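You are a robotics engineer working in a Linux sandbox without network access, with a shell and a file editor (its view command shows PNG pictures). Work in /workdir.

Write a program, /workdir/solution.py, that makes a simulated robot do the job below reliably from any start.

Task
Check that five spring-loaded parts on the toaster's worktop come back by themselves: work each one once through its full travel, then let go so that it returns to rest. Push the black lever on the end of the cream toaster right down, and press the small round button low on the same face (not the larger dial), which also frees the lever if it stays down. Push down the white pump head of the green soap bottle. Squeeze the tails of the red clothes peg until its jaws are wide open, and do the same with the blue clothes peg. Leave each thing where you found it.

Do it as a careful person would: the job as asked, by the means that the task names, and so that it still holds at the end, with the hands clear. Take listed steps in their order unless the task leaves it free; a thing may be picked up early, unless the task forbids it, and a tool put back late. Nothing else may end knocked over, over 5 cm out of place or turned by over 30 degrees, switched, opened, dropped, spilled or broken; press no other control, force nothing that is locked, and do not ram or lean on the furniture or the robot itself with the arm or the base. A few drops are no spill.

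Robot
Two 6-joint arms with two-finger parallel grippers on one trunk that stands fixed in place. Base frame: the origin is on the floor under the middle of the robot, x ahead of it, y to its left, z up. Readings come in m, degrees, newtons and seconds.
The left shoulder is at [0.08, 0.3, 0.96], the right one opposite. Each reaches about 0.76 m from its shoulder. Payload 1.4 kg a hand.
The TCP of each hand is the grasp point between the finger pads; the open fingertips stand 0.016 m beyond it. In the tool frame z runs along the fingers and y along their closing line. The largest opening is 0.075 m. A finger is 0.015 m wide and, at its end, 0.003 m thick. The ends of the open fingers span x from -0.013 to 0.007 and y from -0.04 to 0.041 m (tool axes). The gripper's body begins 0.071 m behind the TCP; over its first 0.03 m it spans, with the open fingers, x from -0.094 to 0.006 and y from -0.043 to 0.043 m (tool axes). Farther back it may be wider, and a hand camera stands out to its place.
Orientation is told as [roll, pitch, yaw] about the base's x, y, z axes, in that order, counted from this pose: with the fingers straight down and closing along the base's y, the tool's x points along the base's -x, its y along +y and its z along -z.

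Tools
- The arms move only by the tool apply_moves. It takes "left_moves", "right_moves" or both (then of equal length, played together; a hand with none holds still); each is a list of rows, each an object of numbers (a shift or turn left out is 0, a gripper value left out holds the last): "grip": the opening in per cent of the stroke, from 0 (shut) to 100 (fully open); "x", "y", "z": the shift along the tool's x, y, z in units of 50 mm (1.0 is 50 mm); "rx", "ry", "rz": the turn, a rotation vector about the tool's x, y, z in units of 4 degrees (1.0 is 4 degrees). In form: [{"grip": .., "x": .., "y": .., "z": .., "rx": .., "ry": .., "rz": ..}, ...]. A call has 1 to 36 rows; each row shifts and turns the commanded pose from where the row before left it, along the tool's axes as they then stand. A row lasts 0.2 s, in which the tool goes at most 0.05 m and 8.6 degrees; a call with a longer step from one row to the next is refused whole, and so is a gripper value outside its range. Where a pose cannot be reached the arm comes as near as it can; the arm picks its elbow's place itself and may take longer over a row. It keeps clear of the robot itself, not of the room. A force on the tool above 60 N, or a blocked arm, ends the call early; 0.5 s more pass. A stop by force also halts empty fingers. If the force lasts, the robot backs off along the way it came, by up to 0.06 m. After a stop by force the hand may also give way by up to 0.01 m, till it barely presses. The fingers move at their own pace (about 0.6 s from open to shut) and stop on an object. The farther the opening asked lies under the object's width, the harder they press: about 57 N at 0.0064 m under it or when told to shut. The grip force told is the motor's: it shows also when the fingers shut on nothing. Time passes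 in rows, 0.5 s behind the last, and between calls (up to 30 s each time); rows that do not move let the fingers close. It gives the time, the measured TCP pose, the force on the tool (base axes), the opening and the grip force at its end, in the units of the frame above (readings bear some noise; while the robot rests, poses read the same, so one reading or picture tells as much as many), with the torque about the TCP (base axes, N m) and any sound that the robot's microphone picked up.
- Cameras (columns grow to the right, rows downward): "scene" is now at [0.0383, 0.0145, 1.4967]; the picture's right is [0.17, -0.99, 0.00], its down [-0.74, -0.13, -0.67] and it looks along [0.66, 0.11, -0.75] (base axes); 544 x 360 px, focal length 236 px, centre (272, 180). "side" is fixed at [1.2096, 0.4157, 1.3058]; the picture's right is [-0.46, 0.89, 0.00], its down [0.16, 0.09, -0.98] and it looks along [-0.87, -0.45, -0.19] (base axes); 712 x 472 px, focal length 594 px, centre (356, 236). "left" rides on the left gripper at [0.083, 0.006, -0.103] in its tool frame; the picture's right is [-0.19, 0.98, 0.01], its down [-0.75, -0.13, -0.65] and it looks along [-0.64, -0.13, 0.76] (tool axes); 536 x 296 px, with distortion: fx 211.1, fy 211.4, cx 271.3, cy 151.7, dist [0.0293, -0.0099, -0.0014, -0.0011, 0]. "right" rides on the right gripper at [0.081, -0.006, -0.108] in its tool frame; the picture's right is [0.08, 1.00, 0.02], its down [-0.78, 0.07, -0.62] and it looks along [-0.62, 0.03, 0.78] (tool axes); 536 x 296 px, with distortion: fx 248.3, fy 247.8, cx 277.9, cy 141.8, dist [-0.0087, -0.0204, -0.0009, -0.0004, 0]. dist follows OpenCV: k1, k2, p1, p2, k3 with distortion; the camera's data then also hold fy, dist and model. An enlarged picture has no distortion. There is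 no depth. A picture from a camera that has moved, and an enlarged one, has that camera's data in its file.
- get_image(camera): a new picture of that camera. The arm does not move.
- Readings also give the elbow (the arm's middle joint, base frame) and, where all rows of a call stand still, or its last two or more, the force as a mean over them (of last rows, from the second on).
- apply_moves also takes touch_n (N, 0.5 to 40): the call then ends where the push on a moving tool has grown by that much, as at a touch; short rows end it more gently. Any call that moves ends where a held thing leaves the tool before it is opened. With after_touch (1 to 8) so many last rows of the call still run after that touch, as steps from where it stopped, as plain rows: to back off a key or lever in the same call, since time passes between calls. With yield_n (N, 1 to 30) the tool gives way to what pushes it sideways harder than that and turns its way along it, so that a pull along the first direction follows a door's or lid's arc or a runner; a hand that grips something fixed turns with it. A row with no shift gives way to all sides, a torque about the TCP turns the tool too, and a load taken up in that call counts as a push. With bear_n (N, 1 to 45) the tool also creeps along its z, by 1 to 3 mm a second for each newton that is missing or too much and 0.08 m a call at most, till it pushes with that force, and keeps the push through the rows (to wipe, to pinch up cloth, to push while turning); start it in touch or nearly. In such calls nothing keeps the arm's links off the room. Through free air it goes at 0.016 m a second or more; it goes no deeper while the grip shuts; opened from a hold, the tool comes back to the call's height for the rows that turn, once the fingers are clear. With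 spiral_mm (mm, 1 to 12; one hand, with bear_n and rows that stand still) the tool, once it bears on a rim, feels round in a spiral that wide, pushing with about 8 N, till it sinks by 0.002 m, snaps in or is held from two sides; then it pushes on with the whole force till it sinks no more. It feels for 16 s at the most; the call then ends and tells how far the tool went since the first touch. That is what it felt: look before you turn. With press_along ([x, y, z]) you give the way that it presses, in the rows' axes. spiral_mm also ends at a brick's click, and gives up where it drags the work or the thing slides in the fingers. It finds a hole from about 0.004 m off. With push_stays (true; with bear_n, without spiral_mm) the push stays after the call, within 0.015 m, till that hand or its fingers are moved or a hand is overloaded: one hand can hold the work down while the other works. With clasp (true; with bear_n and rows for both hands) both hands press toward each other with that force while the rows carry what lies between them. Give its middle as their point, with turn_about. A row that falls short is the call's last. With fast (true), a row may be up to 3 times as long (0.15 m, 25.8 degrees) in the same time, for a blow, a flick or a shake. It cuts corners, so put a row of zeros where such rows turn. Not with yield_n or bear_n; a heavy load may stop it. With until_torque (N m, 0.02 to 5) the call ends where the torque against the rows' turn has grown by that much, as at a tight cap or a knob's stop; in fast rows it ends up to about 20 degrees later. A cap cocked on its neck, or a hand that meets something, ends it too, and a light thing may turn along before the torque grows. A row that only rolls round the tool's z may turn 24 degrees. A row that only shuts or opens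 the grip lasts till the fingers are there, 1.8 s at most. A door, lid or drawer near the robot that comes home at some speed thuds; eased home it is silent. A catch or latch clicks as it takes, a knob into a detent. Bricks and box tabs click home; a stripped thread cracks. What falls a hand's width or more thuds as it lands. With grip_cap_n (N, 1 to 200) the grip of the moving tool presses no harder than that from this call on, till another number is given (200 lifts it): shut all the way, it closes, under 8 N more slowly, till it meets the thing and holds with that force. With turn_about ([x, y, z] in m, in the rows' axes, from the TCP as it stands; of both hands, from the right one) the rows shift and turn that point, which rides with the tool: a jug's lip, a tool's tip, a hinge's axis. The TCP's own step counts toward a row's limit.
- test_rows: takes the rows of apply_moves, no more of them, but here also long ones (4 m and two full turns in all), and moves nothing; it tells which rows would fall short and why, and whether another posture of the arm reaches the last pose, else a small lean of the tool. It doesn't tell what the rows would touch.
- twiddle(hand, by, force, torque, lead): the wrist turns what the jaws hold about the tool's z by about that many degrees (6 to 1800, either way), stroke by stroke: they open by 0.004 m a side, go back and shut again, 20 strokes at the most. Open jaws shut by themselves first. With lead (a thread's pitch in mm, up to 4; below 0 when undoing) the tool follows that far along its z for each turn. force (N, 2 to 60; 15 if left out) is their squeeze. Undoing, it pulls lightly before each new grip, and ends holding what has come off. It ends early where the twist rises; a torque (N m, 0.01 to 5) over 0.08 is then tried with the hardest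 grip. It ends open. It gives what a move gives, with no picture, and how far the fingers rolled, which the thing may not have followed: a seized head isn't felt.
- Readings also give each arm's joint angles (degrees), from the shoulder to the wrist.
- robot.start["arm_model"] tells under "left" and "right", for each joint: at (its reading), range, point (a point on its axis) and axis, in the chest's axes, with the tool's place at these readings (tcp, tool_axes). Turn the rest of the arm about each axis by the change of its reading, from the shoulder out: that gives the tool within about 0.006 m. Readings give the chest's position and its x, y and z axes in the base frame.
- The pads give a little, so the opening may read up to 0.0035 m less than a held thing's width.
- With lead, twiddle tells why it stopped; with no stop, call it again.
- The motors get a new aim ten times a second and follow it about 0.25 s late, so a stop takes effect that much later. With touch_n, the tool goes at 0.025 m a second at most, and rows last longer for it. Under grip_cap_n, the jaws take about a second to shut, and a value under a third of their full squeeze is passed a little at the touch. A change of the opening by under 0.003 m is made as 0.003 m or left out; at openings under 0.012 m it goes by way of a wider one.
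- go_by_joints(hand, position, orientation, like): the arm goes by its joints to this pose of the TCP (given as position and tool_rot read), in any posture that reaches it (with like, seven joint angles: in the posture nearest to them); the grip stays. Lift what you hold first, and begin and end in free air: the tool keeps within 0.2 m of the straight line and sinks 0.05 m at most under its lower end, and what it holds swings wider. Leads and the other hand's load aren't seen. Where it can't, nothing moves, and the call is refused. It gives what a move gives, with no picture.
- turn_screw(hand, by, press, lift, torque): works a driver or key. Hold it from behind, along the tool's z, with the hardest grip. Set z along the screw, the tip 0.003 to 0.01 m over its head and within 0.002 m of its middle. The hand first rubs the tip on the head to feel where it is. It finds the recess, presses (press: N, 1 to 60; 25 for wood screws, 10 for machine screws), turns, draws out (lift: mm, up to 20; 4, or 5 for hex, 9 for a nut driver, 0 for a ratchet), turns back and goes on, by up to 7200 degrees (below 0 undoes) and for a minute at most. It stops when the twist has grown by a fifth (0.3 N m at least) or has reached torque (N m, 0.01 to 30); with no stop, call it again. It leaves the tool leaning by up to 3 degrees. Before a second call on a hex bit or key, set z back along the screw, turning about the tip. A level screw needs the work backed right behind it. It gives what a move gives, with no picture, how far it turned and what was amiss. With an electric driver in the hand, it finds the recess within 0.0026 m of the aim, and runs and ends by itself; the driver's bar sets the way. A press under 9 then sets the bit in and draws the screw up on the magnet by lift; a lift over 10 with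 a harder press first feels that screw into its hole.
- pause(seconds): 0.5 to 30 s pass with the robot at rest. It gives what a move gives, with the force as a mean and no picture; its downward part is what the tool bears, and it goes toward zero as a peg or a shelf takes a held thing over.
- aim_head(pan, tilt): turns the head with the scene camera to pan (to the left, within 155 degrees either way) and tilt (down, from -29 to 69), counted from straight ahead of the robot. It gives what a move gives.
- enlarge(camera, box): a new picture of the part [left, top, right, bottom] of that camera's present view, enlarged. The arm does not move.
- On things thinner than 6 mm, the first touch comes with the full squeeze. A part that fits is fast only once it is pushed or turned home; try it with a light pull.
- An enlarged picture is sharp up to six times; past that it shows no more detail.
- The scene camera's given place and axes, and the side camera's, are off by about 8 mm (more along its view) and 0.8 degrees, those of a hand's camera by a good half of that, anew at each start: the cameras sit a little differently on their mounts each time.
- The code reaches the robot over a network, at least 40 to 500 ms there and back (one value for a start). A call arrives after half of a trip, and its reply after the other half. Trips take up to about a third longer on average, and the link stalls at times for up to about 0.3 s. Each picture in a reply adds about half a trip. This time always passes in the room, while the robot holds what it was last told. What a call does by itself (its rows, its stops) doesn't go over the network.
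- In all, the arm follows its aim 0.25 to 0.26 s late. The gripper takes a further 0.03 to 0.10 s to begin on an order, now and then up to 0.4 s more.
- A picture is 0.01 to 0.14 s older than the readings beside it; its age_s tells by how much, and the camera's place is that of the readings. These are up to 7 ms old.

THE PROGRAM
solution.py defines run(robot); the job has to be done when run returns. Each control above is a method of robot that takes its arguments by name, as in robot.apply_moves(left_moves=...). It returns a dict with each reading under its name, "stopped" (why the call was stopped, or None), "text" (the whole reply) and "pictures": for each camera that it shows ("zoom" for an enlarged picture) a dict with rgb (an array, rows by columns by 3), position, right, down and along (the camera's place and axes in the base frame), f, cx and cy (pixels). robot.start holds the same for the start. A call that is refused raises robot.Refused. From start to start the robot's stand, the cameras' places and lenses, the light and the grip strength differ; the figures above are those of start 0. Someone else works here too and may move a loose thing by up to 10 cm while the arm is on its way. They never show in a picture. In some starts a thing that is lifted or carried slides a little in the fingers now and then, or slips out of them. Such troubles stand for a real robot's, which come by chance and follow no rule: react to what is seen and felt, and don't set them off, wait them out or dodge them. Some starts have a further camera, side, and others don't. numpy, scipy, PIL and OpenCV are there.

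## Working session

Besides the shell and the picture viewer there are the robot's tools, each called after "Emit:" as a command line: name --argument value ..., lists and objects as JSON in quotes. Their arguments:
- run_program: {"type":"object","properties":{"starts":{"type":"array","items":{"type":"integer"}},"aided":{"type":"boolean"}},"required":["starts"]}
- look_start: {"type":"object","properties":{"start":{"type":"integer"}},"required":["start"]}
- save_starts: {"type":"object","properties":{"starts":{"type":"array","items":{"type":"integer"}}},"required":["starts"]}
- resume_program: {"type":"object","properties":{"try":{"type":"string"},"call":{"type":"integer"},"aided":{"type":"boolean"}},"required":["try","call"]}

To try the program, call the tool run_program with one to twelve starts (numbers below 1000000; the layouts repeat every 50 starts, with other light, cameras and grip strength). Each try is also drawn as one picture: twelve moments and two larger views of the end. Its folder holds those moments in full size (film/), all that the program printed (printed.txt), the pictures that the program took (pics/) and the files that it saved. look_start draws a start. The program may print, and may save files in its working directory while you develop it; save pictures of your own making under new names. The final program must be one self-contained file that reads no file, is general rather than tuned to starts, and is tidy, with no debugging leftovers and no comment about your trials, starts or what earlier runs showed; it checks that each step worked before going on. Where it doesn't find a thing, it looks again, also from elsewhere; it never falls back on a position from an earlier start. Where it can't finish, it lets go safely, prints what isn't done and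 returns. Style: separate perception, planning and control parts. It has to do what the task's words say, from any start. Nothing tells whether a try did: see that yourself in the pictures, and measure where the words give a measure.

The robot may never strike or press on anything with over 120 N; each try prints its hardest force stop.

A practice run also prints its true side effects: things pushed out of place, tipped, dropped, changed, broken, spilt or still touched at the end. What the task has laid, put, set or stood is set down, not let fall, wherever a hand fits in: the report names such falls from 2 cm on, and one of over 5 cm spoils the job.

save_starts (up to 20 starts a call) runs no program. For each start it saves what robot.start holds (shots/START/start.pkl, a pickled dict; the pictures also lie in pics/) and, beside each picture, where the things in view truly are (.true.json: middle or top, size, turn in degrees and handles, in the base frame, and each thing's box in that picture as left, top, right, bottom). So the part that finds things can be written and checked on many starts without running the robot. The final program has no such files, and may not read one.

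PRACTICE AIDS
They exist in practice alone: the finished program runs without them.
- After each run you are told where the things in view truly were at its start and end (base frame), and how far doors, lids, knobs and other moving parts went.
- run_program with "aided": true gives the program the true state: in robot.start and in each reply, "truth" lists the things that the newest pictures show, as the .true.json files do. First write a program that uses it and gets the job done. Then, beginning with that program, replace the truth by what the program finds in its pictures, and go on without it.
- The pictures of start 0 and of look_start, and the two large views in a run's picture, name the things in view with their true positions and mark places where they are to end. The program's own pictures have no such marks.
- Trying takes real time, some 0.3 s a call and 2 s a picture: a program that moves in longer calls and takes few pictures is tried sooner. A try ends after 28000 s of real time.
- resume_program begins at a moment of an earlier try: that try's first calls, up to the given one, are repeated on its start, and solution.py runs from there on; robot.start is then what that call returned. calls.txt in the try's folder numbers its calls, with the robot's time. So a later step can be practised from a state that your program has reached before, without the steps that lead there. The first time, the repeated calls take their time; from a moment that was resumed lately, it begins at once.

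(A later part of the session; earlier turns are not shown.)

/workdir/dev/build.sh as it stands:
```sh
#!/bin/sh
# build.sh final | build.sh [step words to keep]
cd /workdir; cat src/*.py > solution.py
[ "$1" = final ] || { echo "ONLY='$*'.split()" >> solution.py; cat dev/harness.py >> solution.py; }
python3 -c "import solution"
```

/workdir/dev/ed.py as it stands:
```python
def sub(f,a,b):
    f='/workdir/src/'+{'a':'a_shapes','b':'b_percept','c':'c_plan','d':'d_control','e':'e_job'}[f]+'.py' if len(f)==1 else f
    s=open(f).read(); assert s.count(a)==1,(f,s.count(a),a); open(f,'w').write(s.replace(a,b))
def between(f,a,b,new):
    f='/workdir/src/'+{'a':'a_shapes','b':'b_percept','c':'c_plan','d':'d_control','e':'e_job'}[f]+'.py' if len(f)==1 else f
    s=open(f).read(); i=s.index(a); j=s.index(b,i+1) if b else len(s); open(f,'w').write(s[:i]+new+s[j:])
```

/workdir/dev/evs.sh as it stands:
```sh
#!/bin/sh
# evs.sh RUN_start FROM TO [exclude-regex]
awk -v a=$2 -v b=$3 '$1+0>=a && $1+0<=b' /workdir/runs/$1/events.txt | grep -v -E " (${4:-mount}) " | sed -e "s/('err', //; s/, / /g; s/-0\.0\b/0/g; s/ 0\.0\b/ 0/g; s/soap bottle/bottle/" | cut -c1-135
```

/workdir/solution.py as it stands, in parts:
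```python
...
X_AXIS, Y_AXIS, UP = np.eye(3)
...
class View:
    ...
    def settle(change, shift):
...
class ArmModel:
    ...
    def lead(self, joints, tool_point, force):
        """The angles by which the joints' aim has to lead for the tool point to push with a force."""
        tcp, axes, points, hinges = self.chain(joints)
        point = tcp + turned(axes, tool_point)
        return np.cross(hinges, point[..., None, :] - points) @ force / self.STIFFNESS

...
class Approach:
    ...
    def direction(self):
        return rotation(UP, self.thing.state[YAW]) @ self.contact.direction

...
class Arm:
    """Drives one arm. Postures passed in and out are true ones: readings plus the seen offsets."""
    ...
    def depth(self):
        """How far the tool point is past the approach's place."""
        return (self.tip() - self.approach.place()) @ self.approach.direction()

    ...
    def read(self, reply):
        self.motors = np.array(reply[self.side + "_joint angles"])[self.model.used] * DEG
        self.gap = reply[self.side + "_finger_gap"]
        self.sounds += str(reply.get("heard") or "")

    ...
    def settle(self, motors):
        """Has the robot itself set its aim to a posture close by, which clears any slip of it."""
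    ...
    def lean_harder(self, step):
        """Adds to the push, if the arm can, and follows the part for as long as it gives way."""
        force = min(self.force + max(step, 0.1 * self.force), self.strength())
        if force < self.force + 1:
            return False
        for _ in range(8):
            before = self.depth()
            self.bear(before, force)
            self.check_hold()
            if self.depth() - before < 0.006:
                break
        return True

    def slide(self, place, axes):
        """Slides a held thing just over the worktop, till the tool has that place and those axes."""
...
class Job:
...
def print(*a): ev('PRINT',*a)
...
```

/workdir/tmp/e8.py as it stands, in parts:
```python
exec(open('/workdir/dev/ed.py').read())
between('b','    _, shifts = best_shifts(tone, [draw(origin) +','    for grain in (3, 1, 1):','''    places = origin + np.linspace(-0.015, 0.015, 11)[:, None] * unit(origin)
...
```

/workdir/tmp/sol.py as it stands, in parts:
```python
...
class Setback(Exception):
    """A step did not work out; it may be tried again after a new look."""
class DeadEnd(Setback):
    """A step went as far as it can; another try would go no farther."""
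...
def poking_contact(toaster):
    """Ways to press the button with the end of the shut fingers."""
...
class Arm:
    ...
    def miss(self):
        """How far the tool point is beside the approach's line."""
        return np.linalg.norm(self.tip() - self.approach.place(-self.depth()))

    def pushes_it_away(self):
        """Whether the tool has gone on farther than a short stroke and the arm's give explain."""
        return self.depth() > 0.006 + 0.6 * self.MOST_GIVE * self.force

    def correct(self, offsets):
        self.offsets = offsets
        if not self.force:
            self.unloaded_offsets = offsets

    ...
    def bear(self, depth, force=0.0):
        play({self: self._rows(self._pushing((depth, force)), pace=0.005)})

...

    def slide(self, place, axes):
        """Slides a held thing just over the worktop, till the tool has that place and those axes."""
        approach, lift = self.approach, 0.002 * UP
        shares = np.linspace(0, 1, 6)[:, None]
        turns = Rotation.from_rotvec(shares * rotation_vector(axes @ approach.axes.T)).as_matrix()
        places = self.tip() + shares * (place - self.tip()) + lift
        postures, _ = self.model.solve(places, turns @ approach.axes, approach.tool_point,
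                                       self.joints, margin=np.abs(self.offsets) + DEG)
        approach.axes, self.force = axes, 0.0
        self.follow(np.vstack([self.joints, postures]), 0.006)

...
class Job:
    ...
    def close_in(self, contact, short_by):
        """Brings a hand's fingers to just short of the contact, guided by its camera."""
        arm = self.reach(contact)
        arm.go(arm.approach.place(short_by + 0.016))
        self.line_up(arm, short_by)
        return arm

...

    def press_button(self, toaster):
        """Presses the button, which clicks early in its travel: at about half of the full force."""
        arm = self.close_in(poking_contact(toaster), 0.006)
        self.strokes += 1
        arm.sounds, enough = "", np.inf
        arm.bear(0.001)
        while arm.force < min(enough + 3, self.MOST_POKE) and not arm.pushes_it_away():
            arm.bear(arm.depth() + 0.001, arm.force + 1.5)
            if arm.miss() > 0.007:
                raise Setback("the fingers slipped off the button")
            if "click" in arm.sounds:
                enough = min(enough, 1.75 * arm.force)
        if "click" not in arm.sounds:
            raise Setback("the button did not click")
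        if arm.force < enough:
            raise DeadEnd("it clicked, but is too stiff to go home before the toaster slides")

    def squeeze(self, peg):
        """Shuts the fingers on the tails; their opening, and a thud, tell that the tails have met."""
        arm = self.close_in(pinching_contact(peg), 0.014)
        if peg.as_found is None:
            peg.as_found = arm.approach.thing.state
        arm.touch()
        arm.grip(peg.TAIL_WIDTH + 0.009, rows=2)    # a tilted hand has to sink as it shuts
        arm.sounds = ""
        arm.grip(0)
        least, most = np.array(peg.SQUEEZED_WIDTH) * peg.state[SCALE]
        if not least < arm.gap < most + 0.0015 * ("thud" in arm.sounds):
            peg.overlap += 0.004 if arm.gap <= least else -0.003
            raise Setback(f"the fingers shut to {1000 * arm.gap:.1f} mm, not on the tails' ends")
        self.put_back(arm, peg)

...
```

```bash
cd /workdir && cat > tmp/e.py <<'EOF'
exec(open('dev/ed.py').read())
sub('d','''        self.gap = reply[self.side + "_finger_gap"]
''','''        self.gap, self.felt = reply[self.side + "_finger_gap"], reply[self.side + "_ft_force"]
''')
sub('d','''            if self.depth() - before < 0.006:
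                break
''','''            if self.depth() - before < 0.006:
                break
        if self.felt[2] < force - 8:    # the robot drops its aim if a part gives way between calls
            self.settle(self.motors)
''')
EOF
python3 tmp/e.py
cat > dev/x3.py <<'EOF'

SLOPE=0.4
_pu=Arm._pushing
def _pushing(s,*pairs):
    a=s.approach; r=_pu(s,*pairs)
    if a.contact.direction[0]:
        r=r+np.array([s.model.lead(s.joints,a.tool_point,-SLOPE*f*UP) for d,f in pairs])
    return r
Arm._pushing=_pushing
Job.MOST_POKE=28
EOF
sh dev/build.sh button; cat dev/x3.py >> solution.py; cat > dev/btn.py <<'EOF'
import glob,re,sys,ast
for n in sys.argv[1:]:
  for f in sorted(glob.glob(f'runs/{n}*/events.txt')):
    L=open(f).read().split('\n'); out=[]
    ends=[i for i,l in enumerate(L) if 'DID press_button' in l]
    for e in ends:
        s=max(i for i in range(e) if ' plan ' in L[i]); home=click=None; last=None
        for l in L[s:e]:
            m=re.match(r'\s*(\d+) bear ([\d.]+) rel (\[.*?\]) F (\[.*?\]) (\[.*?\]) (\[.*?\])',l)
            if 'click' in l and click is None: click=-1
            if m:
                if click==-1: click=float(m[2])
                last=m
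        pl=min((l for l in L[s-1:s+1] if ' plan ' in l),key=lambda l:float(l.split()[3]))
        if last: out.append(f"{re.search(r'[[].*[]]',pl)[0]} click {click} end {last[2]} rel {last[3]} b {ast.literal_eval(last[5])[1]} mv {last[6]}".replace(', ',' '))
    if out: print(f[5:-11],' | '.join(out))
EOF
python3 dev/btn.py 030 035 2>/dev/null
```

```text
030_start1 [-30 75 -75] click 4.5 end 12.0 rel [8.3 -2.2 -0.3] b 0.002 mv [0 0 0 0]
030_start2 [-40 70 -75] click 3.0 end 9.0 rel [6.8 1.1 -1.1] b 0.002 mv [0 0 0 0]
030_start4 [-40 70 -60] click 3.0 end 9.0 rel [8.1 -0.1 -1.5] b 0.002 mv [0 0 0 0]
030_start5 [-30 75 -75] click 6.0 end 13.5 rel [7.1 -2.0 0.7] b 0.002 mv [0 0 0 0]
030_start6 [-40 75 -75] click 3.0 end 9.0 rel [6.2 -1.9 0.1] b 0.002 mv [0 0 0 0]
030_start7 [-40 70 -90] click 4.5 end 12.0 rel [8.2 -1.0 -0.9] b 0.002 mv [2 2 0 -1]
035_start10 [-20 75 -75] click 3.0 end 9.0 rel [6.4 -2.3 -2.3] b 0.002 mv [0 0 0 0]
035_start11 [-10 75 -75] click 3.0 end 9.0 rel [6.0 -0.8 2.4] b 0.002 mv [0 0 0 0]
035_start12 [-20 75 -75] click 9.0 end 18.0 rel [24.2 0.5 1.0] b 0.002 mv [12 -4 0 -2]
035_start14 [-20 70 -90] click 3.0 end 9.0 rel [6.2 -0.8 -2.0] b 0.002 mv [0 0 0 0]
035_start15 [-30 70 -75] click 1.5 end 6.0 rel [5.3 -0.3 -1.0] b 0.002 mv [0 0 0 0]
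035_start3 [-30 75 -60] click 13.5 end 18.0 rel [61.1 -32.3 2.3] b -0.0 mv [18 -67 0 5] | [-40 60 -45] click None end 10.5 rel [6.5 6.7 8.3] b 0.0007 mv [33 -54 0 1] | [0 75 -60] click 12.0 end 22.5 rel [13.2 -1.2 1.2] b 0.002 mv [37 -53 0 0]
035_start8 [-30 75 -75] click 1.5 end 6.0 rel [4.5 -0.6 1.9] b 0.002 mv [0 0 0 0]
035_start9 [-20 70 -75] click 1.5 end 3.0 rel [3.1 -3.8 -6.1] b 0.002 mv [0 0 0 0] | [-20 60 -45] click 1.5 end 6.0 rel [2.8 -0.7 0.3] b 0.002 mv [0 0 0 0]
```

Emit:
run_program --starts '[3,12]' --aided true

```text
start 3: the program ran to its end; ended at 165 s after 107 calls; force stops 0; side effects: none; picture: runs/042_start3/film.png
truly, at the start (base frame, m): toaster lever middle [0.611, -0.262, 1.041], slid to -0.0 (shut 0.0, open 0.076); washing-up liquid pump head middle [0.533, 0.039, 1.079], slid to -0.0 (shut 0.0, open 0.016); seventh clothes peg jaw middle [0.447, 0.02, 0.92], turned to -0.0 degrees (shut 0.0, open 16.0); ninth clothes peg jaw middle [0.431, -0.15, 0.92], turned to -0.0 degrees (shut 0.0, open 16.0); toaster browning dial middle [0.517, -0.198, 0.953], turned to 100.0 degrees (shut 0.0, open 250.0); clothes peg middle [0.436, -0.143, 0.92], turned 60.0 degrees; clothes peg middle [0.455, 0.017, 0.92], turned -11.0 degrees; toaster middle [0.631, -0.286, 1.01], turned -140.0 degrees; washing-up liquid pump middle [0.549, 0.048, 0.982], turned -61.0 degrees; saucepan middle [0.758, 0.255, 0.964], turned -158.0 degrees; hood isolator switch middle [0.64, -0.512, 1.211], turned to 0.0 degrees (shut 0.0, open 50.0); fridge isolator switch middle [0.671, -0.486, 1.211], turned to 0.0 degrees (shut 0.0, open 50.0)
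truly, at the end (base frame, m): toaster lever middle [0.613, -0.265, 1.041], slid to -0.0 (shut 0.0, open 0.076); toaster cancel button middle [0.568, -0.165, 0.953], slid to -0.0 (shut 0.0, open 0.002); washing-up liquid pump head middle [0.533, 0.039, 1.079], slid to -0.0 (shut 0.0, open 0.016); seventh clothes peg jaw middle [0.447, 0.02, 0.92], turned to -0.0 degrees (shut 0.0, open 16.0); ninth clothes peg jaw middle [0.431, -0.15, 0.92], turned to -0.0 degrees (shut 0.0, open 16.0); toaster browning dial middle [0.52, -0.201, 0.953], turned to 100.0 degrees (shut 0.0, open 250.0); clothes peg middle [0.436, -0.143, 0.92], turned 60.0 degrees; toaster middle [0.633, -0.289, 1.01], turned -140.0 degrees; hood isolator switch middle [0.64, -0.512, 1.211], turned to 0.0 degrees (shut 0.0, open 50.0); washing-up liquid pump middle [0.549, 0.048, 0.982], turned -61.0 degrees; fridge isolator switch middle [0.671, -0.486, 1.211], turned to 0.0 degrees (shut 0.0, open 50.0); clothes peg middle [0.455, 0.017, 0.92], turned -11.0 degrees; oven isolator switch middle [0.701, -0.46, 1.211], turned to 0.0 degrees (shut 0.0, open 50.0); dishwasher isolator switch middle [0.732, -0.434, 1.211], turned to 0.0 degrees (shut 0.0, open 50.0)
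truly, parts that move: toaster lever slides from 0 (shut) to 76 (open) mm: -0 at the start, -0 to -0 on the way, -0 at the end; washing-up liquid pump head slides from 0 (shut) to 16 (open) mm: -0 at the start, -0 to -0 on the way, -0 at the end; seventh clothes peg jaw turns from 0 (shut) to 16 (open) degrees: -0 at the start, -0 to -0 on the way, -0 at the end; ninth clothes peg jaw turns from 0 (shut) to 16 (open) degrees: -0 at the start, -0 to -0 on the way, -0 at the end; toaster browning dial turns from 0 (shut) to 250 (open) degrees: 100 at the start, 100 to 100 on the way, 100 at the end; hood isolator switch turns from 0 (shut) to 50 (open) degrees: 0 at the start, 0 to 0 on the way, 0 at the end; fridge isolator switch turns from 0 (shut) to 50 (open) degrees: 0 at the start, 0 to 0 on the way, 0 at the end; oven isolator switch turns from 0 (shut) to 50 (open) degrees: 0 at the start, 0 to 0 on the way, 0 at the end

start 12: the program ran to its end; ended at 166 s after 104 calls; force stops 0; side effects: none; picture: runs/042_start12/film.png
truly, at the start (base frame, m): toaster lever middle [0.658, -0.139, 1.045], slid to -0.0 (shut 0.0, open 0.076); washing-up liquid pump head middle [0.578, 0.164, 1.083], slid to -0.0 (shut 0.0, open 0.016); seventh clothes peg jaw middle [0.476, 0.11, 0.924], turned to -0.0 degrees (shut 0.0, open 16.0); ninth clothes peg jaw middle [0.426, -0.059, 0.924], turned to -0.0 degrees (shut 0.0, open 16.0); clothes peg middle [0.484, 0.112, 0.924], turned 18.0 degrees; washing-up liquid pump middle [0.592, 0.174, 0.986], turned -55.0 degrees; clothes peg middle [0.424, -0.051, 0.924], turned 106.0 degrees; toaster browning dial middle [0.556, -0.09, 0.957], turned to 100.0 degrees (shut 0.0, open 250.0); toaster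 middle [0.682, -0.16, 1.014], turned -131.0 degrees; saucepan middle [0.756, 0.319, 0.968], turned -106.0 degrees; saucepan lid middle [0.779, 0.399, 1.034], turned -106.0 degrees; baking cupboard right door middle [0.411, 0.106, 0.518], turned to 0.0 degrees (shut 0.0, open 100.0)
truly, at the end (base frame, m): toaster lever middle [0.659, -0.139, 1.045], slid to -0.0 (shut 0.0, open 0.076); toaster cancel button middle [0.599, -0.047, 0.957], slid to -0.0 (shut 0.0, open 0.002); washing-up liquid pump head middle [0.578, 0.164, 1.083], slid to -0.0 (shut 0.0, open 0.016); seventh clothes peg jaw middle [0.476, 0.11, 0.924], turned to -0.0 degrees (shut 0.0, open 16.0); ninth clothes peg jaw middle [0.426, -0.059, 0.924], turned to -0.0 degrees (shut 0.0, open 16.0); clothes peg middle [0.484, 0.112, 0.924], turned 18.0 degrees; washing-up liquid pump middle [0.592, 0.174, 0.986], turned -55.0 degrees; clothes peg middle [0.424, -0.051, 0.924], turned 106.0 degrees; toaster browning dial middle [0.556, -0.09, 0.957], turned to 100.0 degrees (shut 0.0, open 250.0); toaster middle [0.682, -0.16, 1.014], turned -131.0 degrees; saucepan lid middle [0.779, 0.399, 1.034], turned -106.0 degrees; saucepan middle [0.756, 0.319, 0.968], turned -106.0 degrees
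truly, parts that move: toaster lever slides from 0 (shut) to 76 (open) mm: -0 at the start, -0 to -0 on the way, -0 at the end; washing-up liquid pump head slides from 0 (shut) to 16 (open) mm: -0 at the start, -0 to -0 on the way, -0 at the end; seventh clothes peg jaw turns from 0 (shut) to 16 (open) degrees: -0 at the start, -0 to -0 on the way, -0 at the end; ninth clothes peg jaw turns from 0 (shut) to 16 (open) degrees: -0 at the start, -0 to -0 on the way, -0 at the end; toaster browning dial turns from 0 (shut) to 250 (open) degrees: 100 at the start, 100 to 100 on the way, 100 at the end; baking cupboard right door turns from 0 (shut) to 100 (open) degrees: 0 at the start, 0 to 0 on the way, 0 at the end; fridge isolator switch turns from 0 (shut) to 50 (open) degrees: 0 at the start, 0 to 0 on the way, 0 at the end; toaster cancel button slides from 0 (shut) to 2 (open) mm: -0 at the start, -0 to 0.6 on the way, -0 at the end
```

```bash
cd /workdir && python3 dev/btn.py 042 2>/dev/null; sh dev/evs.sh 042_start3 20 36 | grep -E "bear|PRINT|HEARD" | cut -c1-110;  sh dev/evs.sh 035_start3 56 70 | grep -E "bear|PRINT|HEARD" | cut -c1-110; sh dev/evs.sh 035_start3 110 135 | grep -E "bear|PRINT|HEARD" | cut -c1-110
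```

```text
042_start12 [-20 65 -60] click None end 4.5 rel [2.0 -3.3 -6.2] b -0.0 mv [0 0 0 0] | [0 70 -90] click None end 6.0 rel [6.7 -6.9 -9.6] b -0.0 mv [0 0 0 0] | [0 70 -60] click None end 7.5 rel [3.1 -4.1 -5.8] b 0.0006 mv [0 0 0 0] | [-20 60 -45] click None end 6.0 rel [1.4 -3.1 -6.4] b 0.0001 mv [0 0 0 0]
042_start3 [-20 70 -60] click None end 6.0 rel [1.2 -3.5 -6.6] b -0.0 mv [0 0 0 0] | [-20 60 -45] click 15.0 end 19.5 rel [6.6 -4.9 -6.1] b 0.0016 mv [0 0 0 0] | [-10 70 -90] click None end 6.0 rel [7.3 -6.6 -9.1] b -0.0 mv [1 -1 0 0] | [0 75 -60] click None end 6.0 rel [3.4 -3.7 -6.6] b -0.0 mv [2 -3 0 0]
 23 bear 0 rel [-1.2 0.9 0.1] F [-1.3 1.3 0.6] [0 0 0 0 0] [0 0 0 0]
 24 bear 1.5 rel [-0.4 -1.3 -1.2] F [-3.6 -0.6 -0.2] [0 0 0 0 0] [0 0 0 0]
 25 bear 3.0 rel [-0.4 -0.6 -3.0] F [-3.2 1.1 1.8] [0 0 0 0 0] [0 0 0 0]
 26 bear 4.5 rel [0.3 -1.3 -3.6] F [-2.9 2.4 0.8] [0 0 0 0 0] [0 0 0 0]
 27 bear 6.0 rel [1.2 -3.5 -6.6] F [-5.6 3.4 0] [0 0 0 0 0] [0 0 0 0]
 27 PRINT toaster button: the fingers slipped off the button
 28 bear stroke right 0 rel [-7.6 0.5 -1.7] F [1.4 -0.3 -2.5] [0 0 0 0 0] [0 0 0 0]
 56 bear 0 rel [-0.2 -1.4 -0.8] F [-5.7 -3.0 0.7] [0.0754 0 0 0 0] [0 0 0 0]
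 57 bear 1.5 rel [-0.1 -1.4 0.1] F [-2.1 0.5 -0.6] [0.0754 0 0 0 0] [0 0 0 0]
 58 bear 3.0 rel [0.7 -1.8 0] F [-3.4 1.9 0.8] [0.0754 0 0 0 0] [0 0 0 0]
 59 bear 4.5 rel [0.7 -1.8 0.1] F [-3.0 5.2 0.5] [0.0754 0 0 0 0] [0 0 0 0]
 60 bear 6.0 rel [1.5 -2.2 0.1] F [-5.4 4.8 -0.5] [0.0754 0 0 0 0] [0 0 0 0]
 61 bear 7.5 rel [2.4 -2.4 0.3] F [-5.1 7.5 0.4] [0.0754 0.0002 0 0 0] [0 0 0 0]
 62 bear 9.0 rel [3.1 -2.7 -0.3] F [-9.3 5.4 -0.2] [0.0754 0.0004 0 0 0] [0 0 0 0]
 63 HEARD/STOP pop None
 63 bear 10.5 rel [3.3 -2.7 -0.3] F [-9.1 6.6 -1.5] [0 0.0005 0 0 0] [0 0 0 0]
 64 bear 12.0 rel [4.0 -2.6 -0.3] F [-7.9 10.4 -0.4] [0 0.0007 0 0 0] [0 0 0 0]
 65 HEARD/STOP click None
 65 bear 13.5 rel [4.8 -3.3 -0.6] F [-10.9 9.4 -0.3] [0 0.0009 0 0 0] [0 0 0 0]
 66 bear 15.0 rel [6.3 -2.6 -0.3] F [-11.4 11.1 -1.0] [0 0.001 0 0 0] [1 0 0 0]
 67 bear 16.5 rel [10.7 -1.0 -0.1] F [-8.2 13.0 -0.1] [0 0.001 0 0 0] [5 -2 0 -1]
 68 bear 18.0 rel [61.1 -32.3 2.3] F [-2.6 0 -0.1] [0 0 0 0 0] [18 -67 0 5]
 68 PRINT toaster button: the fingers slipped off the button
 69 HEARD/STOP click None
 69 bear 13.1 rel [66.7 -19.3 1.8] F [-15.2 7.4 1.4] [0 0.001 0 0 0] [29 -58 0 2]
 70 bear 8.9 rel [66.6 -18.5 0.7] F [-14.4 5.3 2.4] [0 0.0009 0 0 0] [29 -58 0 2]
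120 bear 0 rel [-0.3 1.8 0.5] F [-4.7 -0.7 1.2] [0 0 0 0 0] [32 -53 0 1]
121 bear 1.5 rel [0.2 1.0 0.1] F [-1.7 0.5 0.4] [0 0 0 0 0] [32 -53 0 1]
122 bear 3.0 rel [1.1 0.6 0.6] F [-0.5 2.7 0.3] [0 0 0 0 0] [32 -53 0 1]
123 bear 4.5 rel [1.9 0.2 0.5] F [-6.2 3.3 -0.4] [0 0 0 0 0] [32 -53 0 1]
124 bear 6.0 rel [2.0 0.2 0.6] F [-7.1 6.2 -0.5] [0 0 0 0 0] [32 -53 0 1]
125 bear 7.5 rel [2.8 -0.3 0.6] F [-7.8 4.9 0.8] [0 0.0001 0 0 0] [32 -53 0 1]
126 bear 9.0 rel [3.7 -0.3 0.6] F [-10.2 6.7 0] [0 0.0003 0 0 0] [32 -53 0 1]
127 bear 10.5 rel [5.3 -1.2 0.5] F [-10.8 7.6 0.8] [0 0.0005 0 0 0] [33 -53 0 1]
128 HEARD/STOP click None
128 bear 12.0 rel [6.1 -1.0 0.3] F [-14.7 7.3 1.0] [0 0.0009 0 0 0] [33 -54 0 1]
129 bear 13.5 rel [7.2 -1.0 0.5] F [-12.6 11.3 1.0] [0 0.0011 0 0 0] [33 -54 0 1]
130 bear 15.0 rel [8.5 -1.1 1.2] F [-15.2 10.8 0.9] [0 0.0013 0 0 0] [33 -54 0 1]
131 bear 16.5 rel [9.9 -1.2 1.5] F [-12.9 12.2 0.8] [0 0.0014 0 0 0] [34 -54 0 1]
132 bear 18.0 rel [10.7 -1.2 0.3] F [-15.3 12.7 0.6] [0 0.0017 0 0 0] [36 -52 0 0]
133 bear 19.5 rel [11.6 -1.6 0.3] F [-16.2 15.0 0] [0 0.0018 0 0 0] [36 -52 0 0]
134 bear 21.0 rel [11.7 -1.3 1.1] F [-18.2 15.3 1.1] [0 0.002 0 0 0] [36 -52 0 0]
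135 bear 22.5 rel [13.2 -1.2 1.2] F [-18.0 16.3 -0.1] [0 0.002 0 0 0] [37 -53 0 0]
```

```bash
cd /workdir && cat > dev/btn2.py <<'EOF'
import glob,re,sys,ast
for n in sys.argv[1:]:
  for f in sorted(glob.glob(f'runs/{n}*/events.txt')):
    L=open(f).read().split('\n')
    for e in [i for i,l in enumerate(L) if 'DID press_button' in l]:
        s=max(i for i in range(e) if ' plan ' in L[i]); home=click=None; D=[]; last=None
        for l in L[s:e]:
            m=re.match(r'\s*(\d+) bear ([\d.]+) rel (\[.*?\]) F (\[.*?\]) (\[.*?\]) (\[.*?\])',l)
            if 'click' in l and click is None: click=-1
            if m:
                if click==-1: click=float(m[2])
                if home is None and (ast.literal_eval(m[5])[1] or 0)>=0.00195: home=float(m[2])
                D.append(ast.literal_eval(m[3])[0]); last=m
        if last: print(f[5:-11].replace('_start','s'),'click',click,'home',home,'end',last[2],'off',ast.literal_eval(last[3])[1:],'mv',ast.literal_eval(last[6])[:2],'d',' '.join('%.1f'%(b-a) for a,b in zip(D,D[1:]))[-44:])
EOF
python3 dev/btn2.py 023 030 035
```

```text
023s0 click 3.0 home None end 3.0 off [-1.4, 8.3] mv [0, 0] d -1.4 6.6
023s0 click 0.0 home None end 5.5 off [0.7, -1.6] mv [0, 0] d 0.1
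023s0 click 0.0 home 3.0 end 11.5 off [0.5, -1.1] mv [0, 0] d -0.7 2.3 -2.7 3.2 -2.5
023s0 click 3.0 home 3.0 end 9.0 off [-0.9, -1.2] mv [0, 0] d 4.2 1.8 1.4
023s13 click 3.0 home 3.0 end 8.5 off [0.4, 3.6] mv [0, 0] d -1.0 3.8 -4.3
023s13 click 0.0 home 3.0 end 8.5 off [0.9, -1.5] mv [0, 0] d -0.6 2.3 -1.5
023s13 click 3.0 home 3.0 end 9.0 off [-2.1, 14.3] mv [6, -5] d 0.8 1.5 -1.1 4.3 -2.6 13.4
023s3 click None home None end 11.5 off [0.4, -1.5] mv [2, -2] d -0.4 2.0 -2.5 4.5 -3.7
023s3 click None home None end 13.0 off [-4.7, 18.7] mv [6, -5] d -0.5 1.7 -1.5 2.6 -1.7 6.3 -6.3 12.3
023s3 click None home None end 9.0 off [0.2, 22.0] mv [10, -7] d 1.4 -0.3 0.4 -0.5 0.8 12.7
023s3 click None home None end 9.0 off [-8.9, 6.4] mv [26, -26] d 1.2 6.7 21.9
023s3 click None home None end 6.0 off [-6.1, 19.0] mv [32, -31] d 0.6 9.9
030s1 click 4.5 home 7.5 end 12.0 off [-2.2, -0.3] mv [0, 0] d 0.9 0.8 2.2 0.8 1.1 1.1 0.3 0.9
030s2 click 3.0 home 4.5 end 9.0 off [1.1, -1.1] mv [0, 0] d 0.2 1.5 1.3 0.9 1.0 0.5
030s4 click 3.0 home 4.5 end 9.0 off [-0.1, -1.5] mv [0, 0] d 2.4 2.1 1.9 -0.1 1.3 0.0
030s5 click 6.0 home 9.0 end 13.5 off [-2.0, 0.7] mv [0, 0] d 1.1 0.0 1.1 1.9 1.3 0.9 0.0 1.1 0.0
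030s6 click 3.0 home 3.0 end 9.0 off [-1.9, 0.1] mv [0, 0] d 1.0 2.3 0.6 1.3 0.0 0.9
030s7 click 4.5 home 7.5 end 12.0 off [-1.0, -0.9] mv [2, 2] d 0.7 0.7 1.0 1.0 1.5 0.2 0.9 0.8
035s10 click 3.0 home 6.0 end 9.0 off [-2.3, -2.3] mv [0, 0] d 0.8 1.1 1.9 1.0 1.0 -0.1
035s11 click 3.0 home 4.5 end 9.0 off [-0.8, 2.4] mv [0, 0] d 0.0 1.8 1.6 0.1 1.2 0.9
035s12 click 9.0 home 13.5 end 18.0 off [0.5, 1.0] mv [12, -4] d  1.0 0.8 1.0 1.0 0.9 0.9 1.1 0.8 1.9 3.5 8.5
035s14 click 3.0 home 4.5 end 9.0 off [-0.8, -2.0] mv [0, 0] d 1.0 1.9 0.9 1.1 0.9 0.5
035s15 click 1.5 home 3.0 end 6.0 off [-0.3, -1.0] mv [0, 0] d 0.6 2.1 0.8 0.9
035s3 click 13.5 home None end 18.0 off [-32.3, 2.3] mv [18, -67] d 0.8 0.0 0.8 0.9 0.7 0.2 0.7 0.8 1.5 4.4 50.4
035s3 click None home None end 10.5 off [6.7, 8.3] mv [33, -54] d -0.2 1.9 -0.6 0.7 1.0 1.3 2.9
035s3 click 12.0 home 21.0 end 22.5 off [-1.2, 1.2] mv [37, -53] d  0.8 0.9 1.6 0.8 1.1 1.3 1.4 0.8 0.9 0.1 1.5
035s8 click 1.5 home 1.5 end 6.0 off [-0.6, 1.9] mv [0, 0] d 1.9 0.9 0.0 1.0
035s9 click 1.5 home 3.0 end 3.0 off [-3.8, -6.1] mv [0, 0] d 1.7 1.8
035s9 click 1.5 home 3.0 end 6.0 off [-0.7, 0.3] mv [0, 0] d 1.5 1.0 0.8 0.5
```

```bash
cd /workdir && cat > tmp/e.py <<'EOF'
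exec(open('dev/ed.py').read())
between('d','    def pushes_it_away(self):','    def correct(self','')
sub('d','''    def slide(self, place, axes):''','''    def poke_harder(self):
        """Adds a little to a level push; tells whether the thing still stands fast."""
        before = self.depth()
        self.bear(before + 0.001, self.force + 1.5)
        if self.miss() > 0.007:
            raise Setback(f"the fingers slipped on the {self.approach.thing.name}")
        return self.depth() - before < (0.0018 if self.force > 11 else 0.004)

    def slide(self, place, axes):''')
between('e','    def press_button(self','    def squeeze(self','''    def press_button(self, toaster):
        """Presses the button, which clicks early in its travel: at some 0.6 of the full force."""
        arm = self.close_in(poking_contact(toaster), 0.006)
        self.strokes += 1
        arm.sounds, click, stands_fast = "", np.inf, True
        arm.bear(0.001)
        while arm.force < 6 or (stands_fast and arm.force < min(1.75 * click + 1, self.MOST_POKE)):
            stands_fast = arm.poke_harder()
            if "click" in arm.sounds:
                click = min(click, arm.force)
        if click > arm.force:
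            raise Setback("the button did not click")
        if arm.force < 1.5 * click:
            raise DeadEnd("it clicked, but is too stiff to go home before the toaster slides")

''')
EOF
python3 tmp/e.py; sh dev/build.sh
```

```text
(no output)
```

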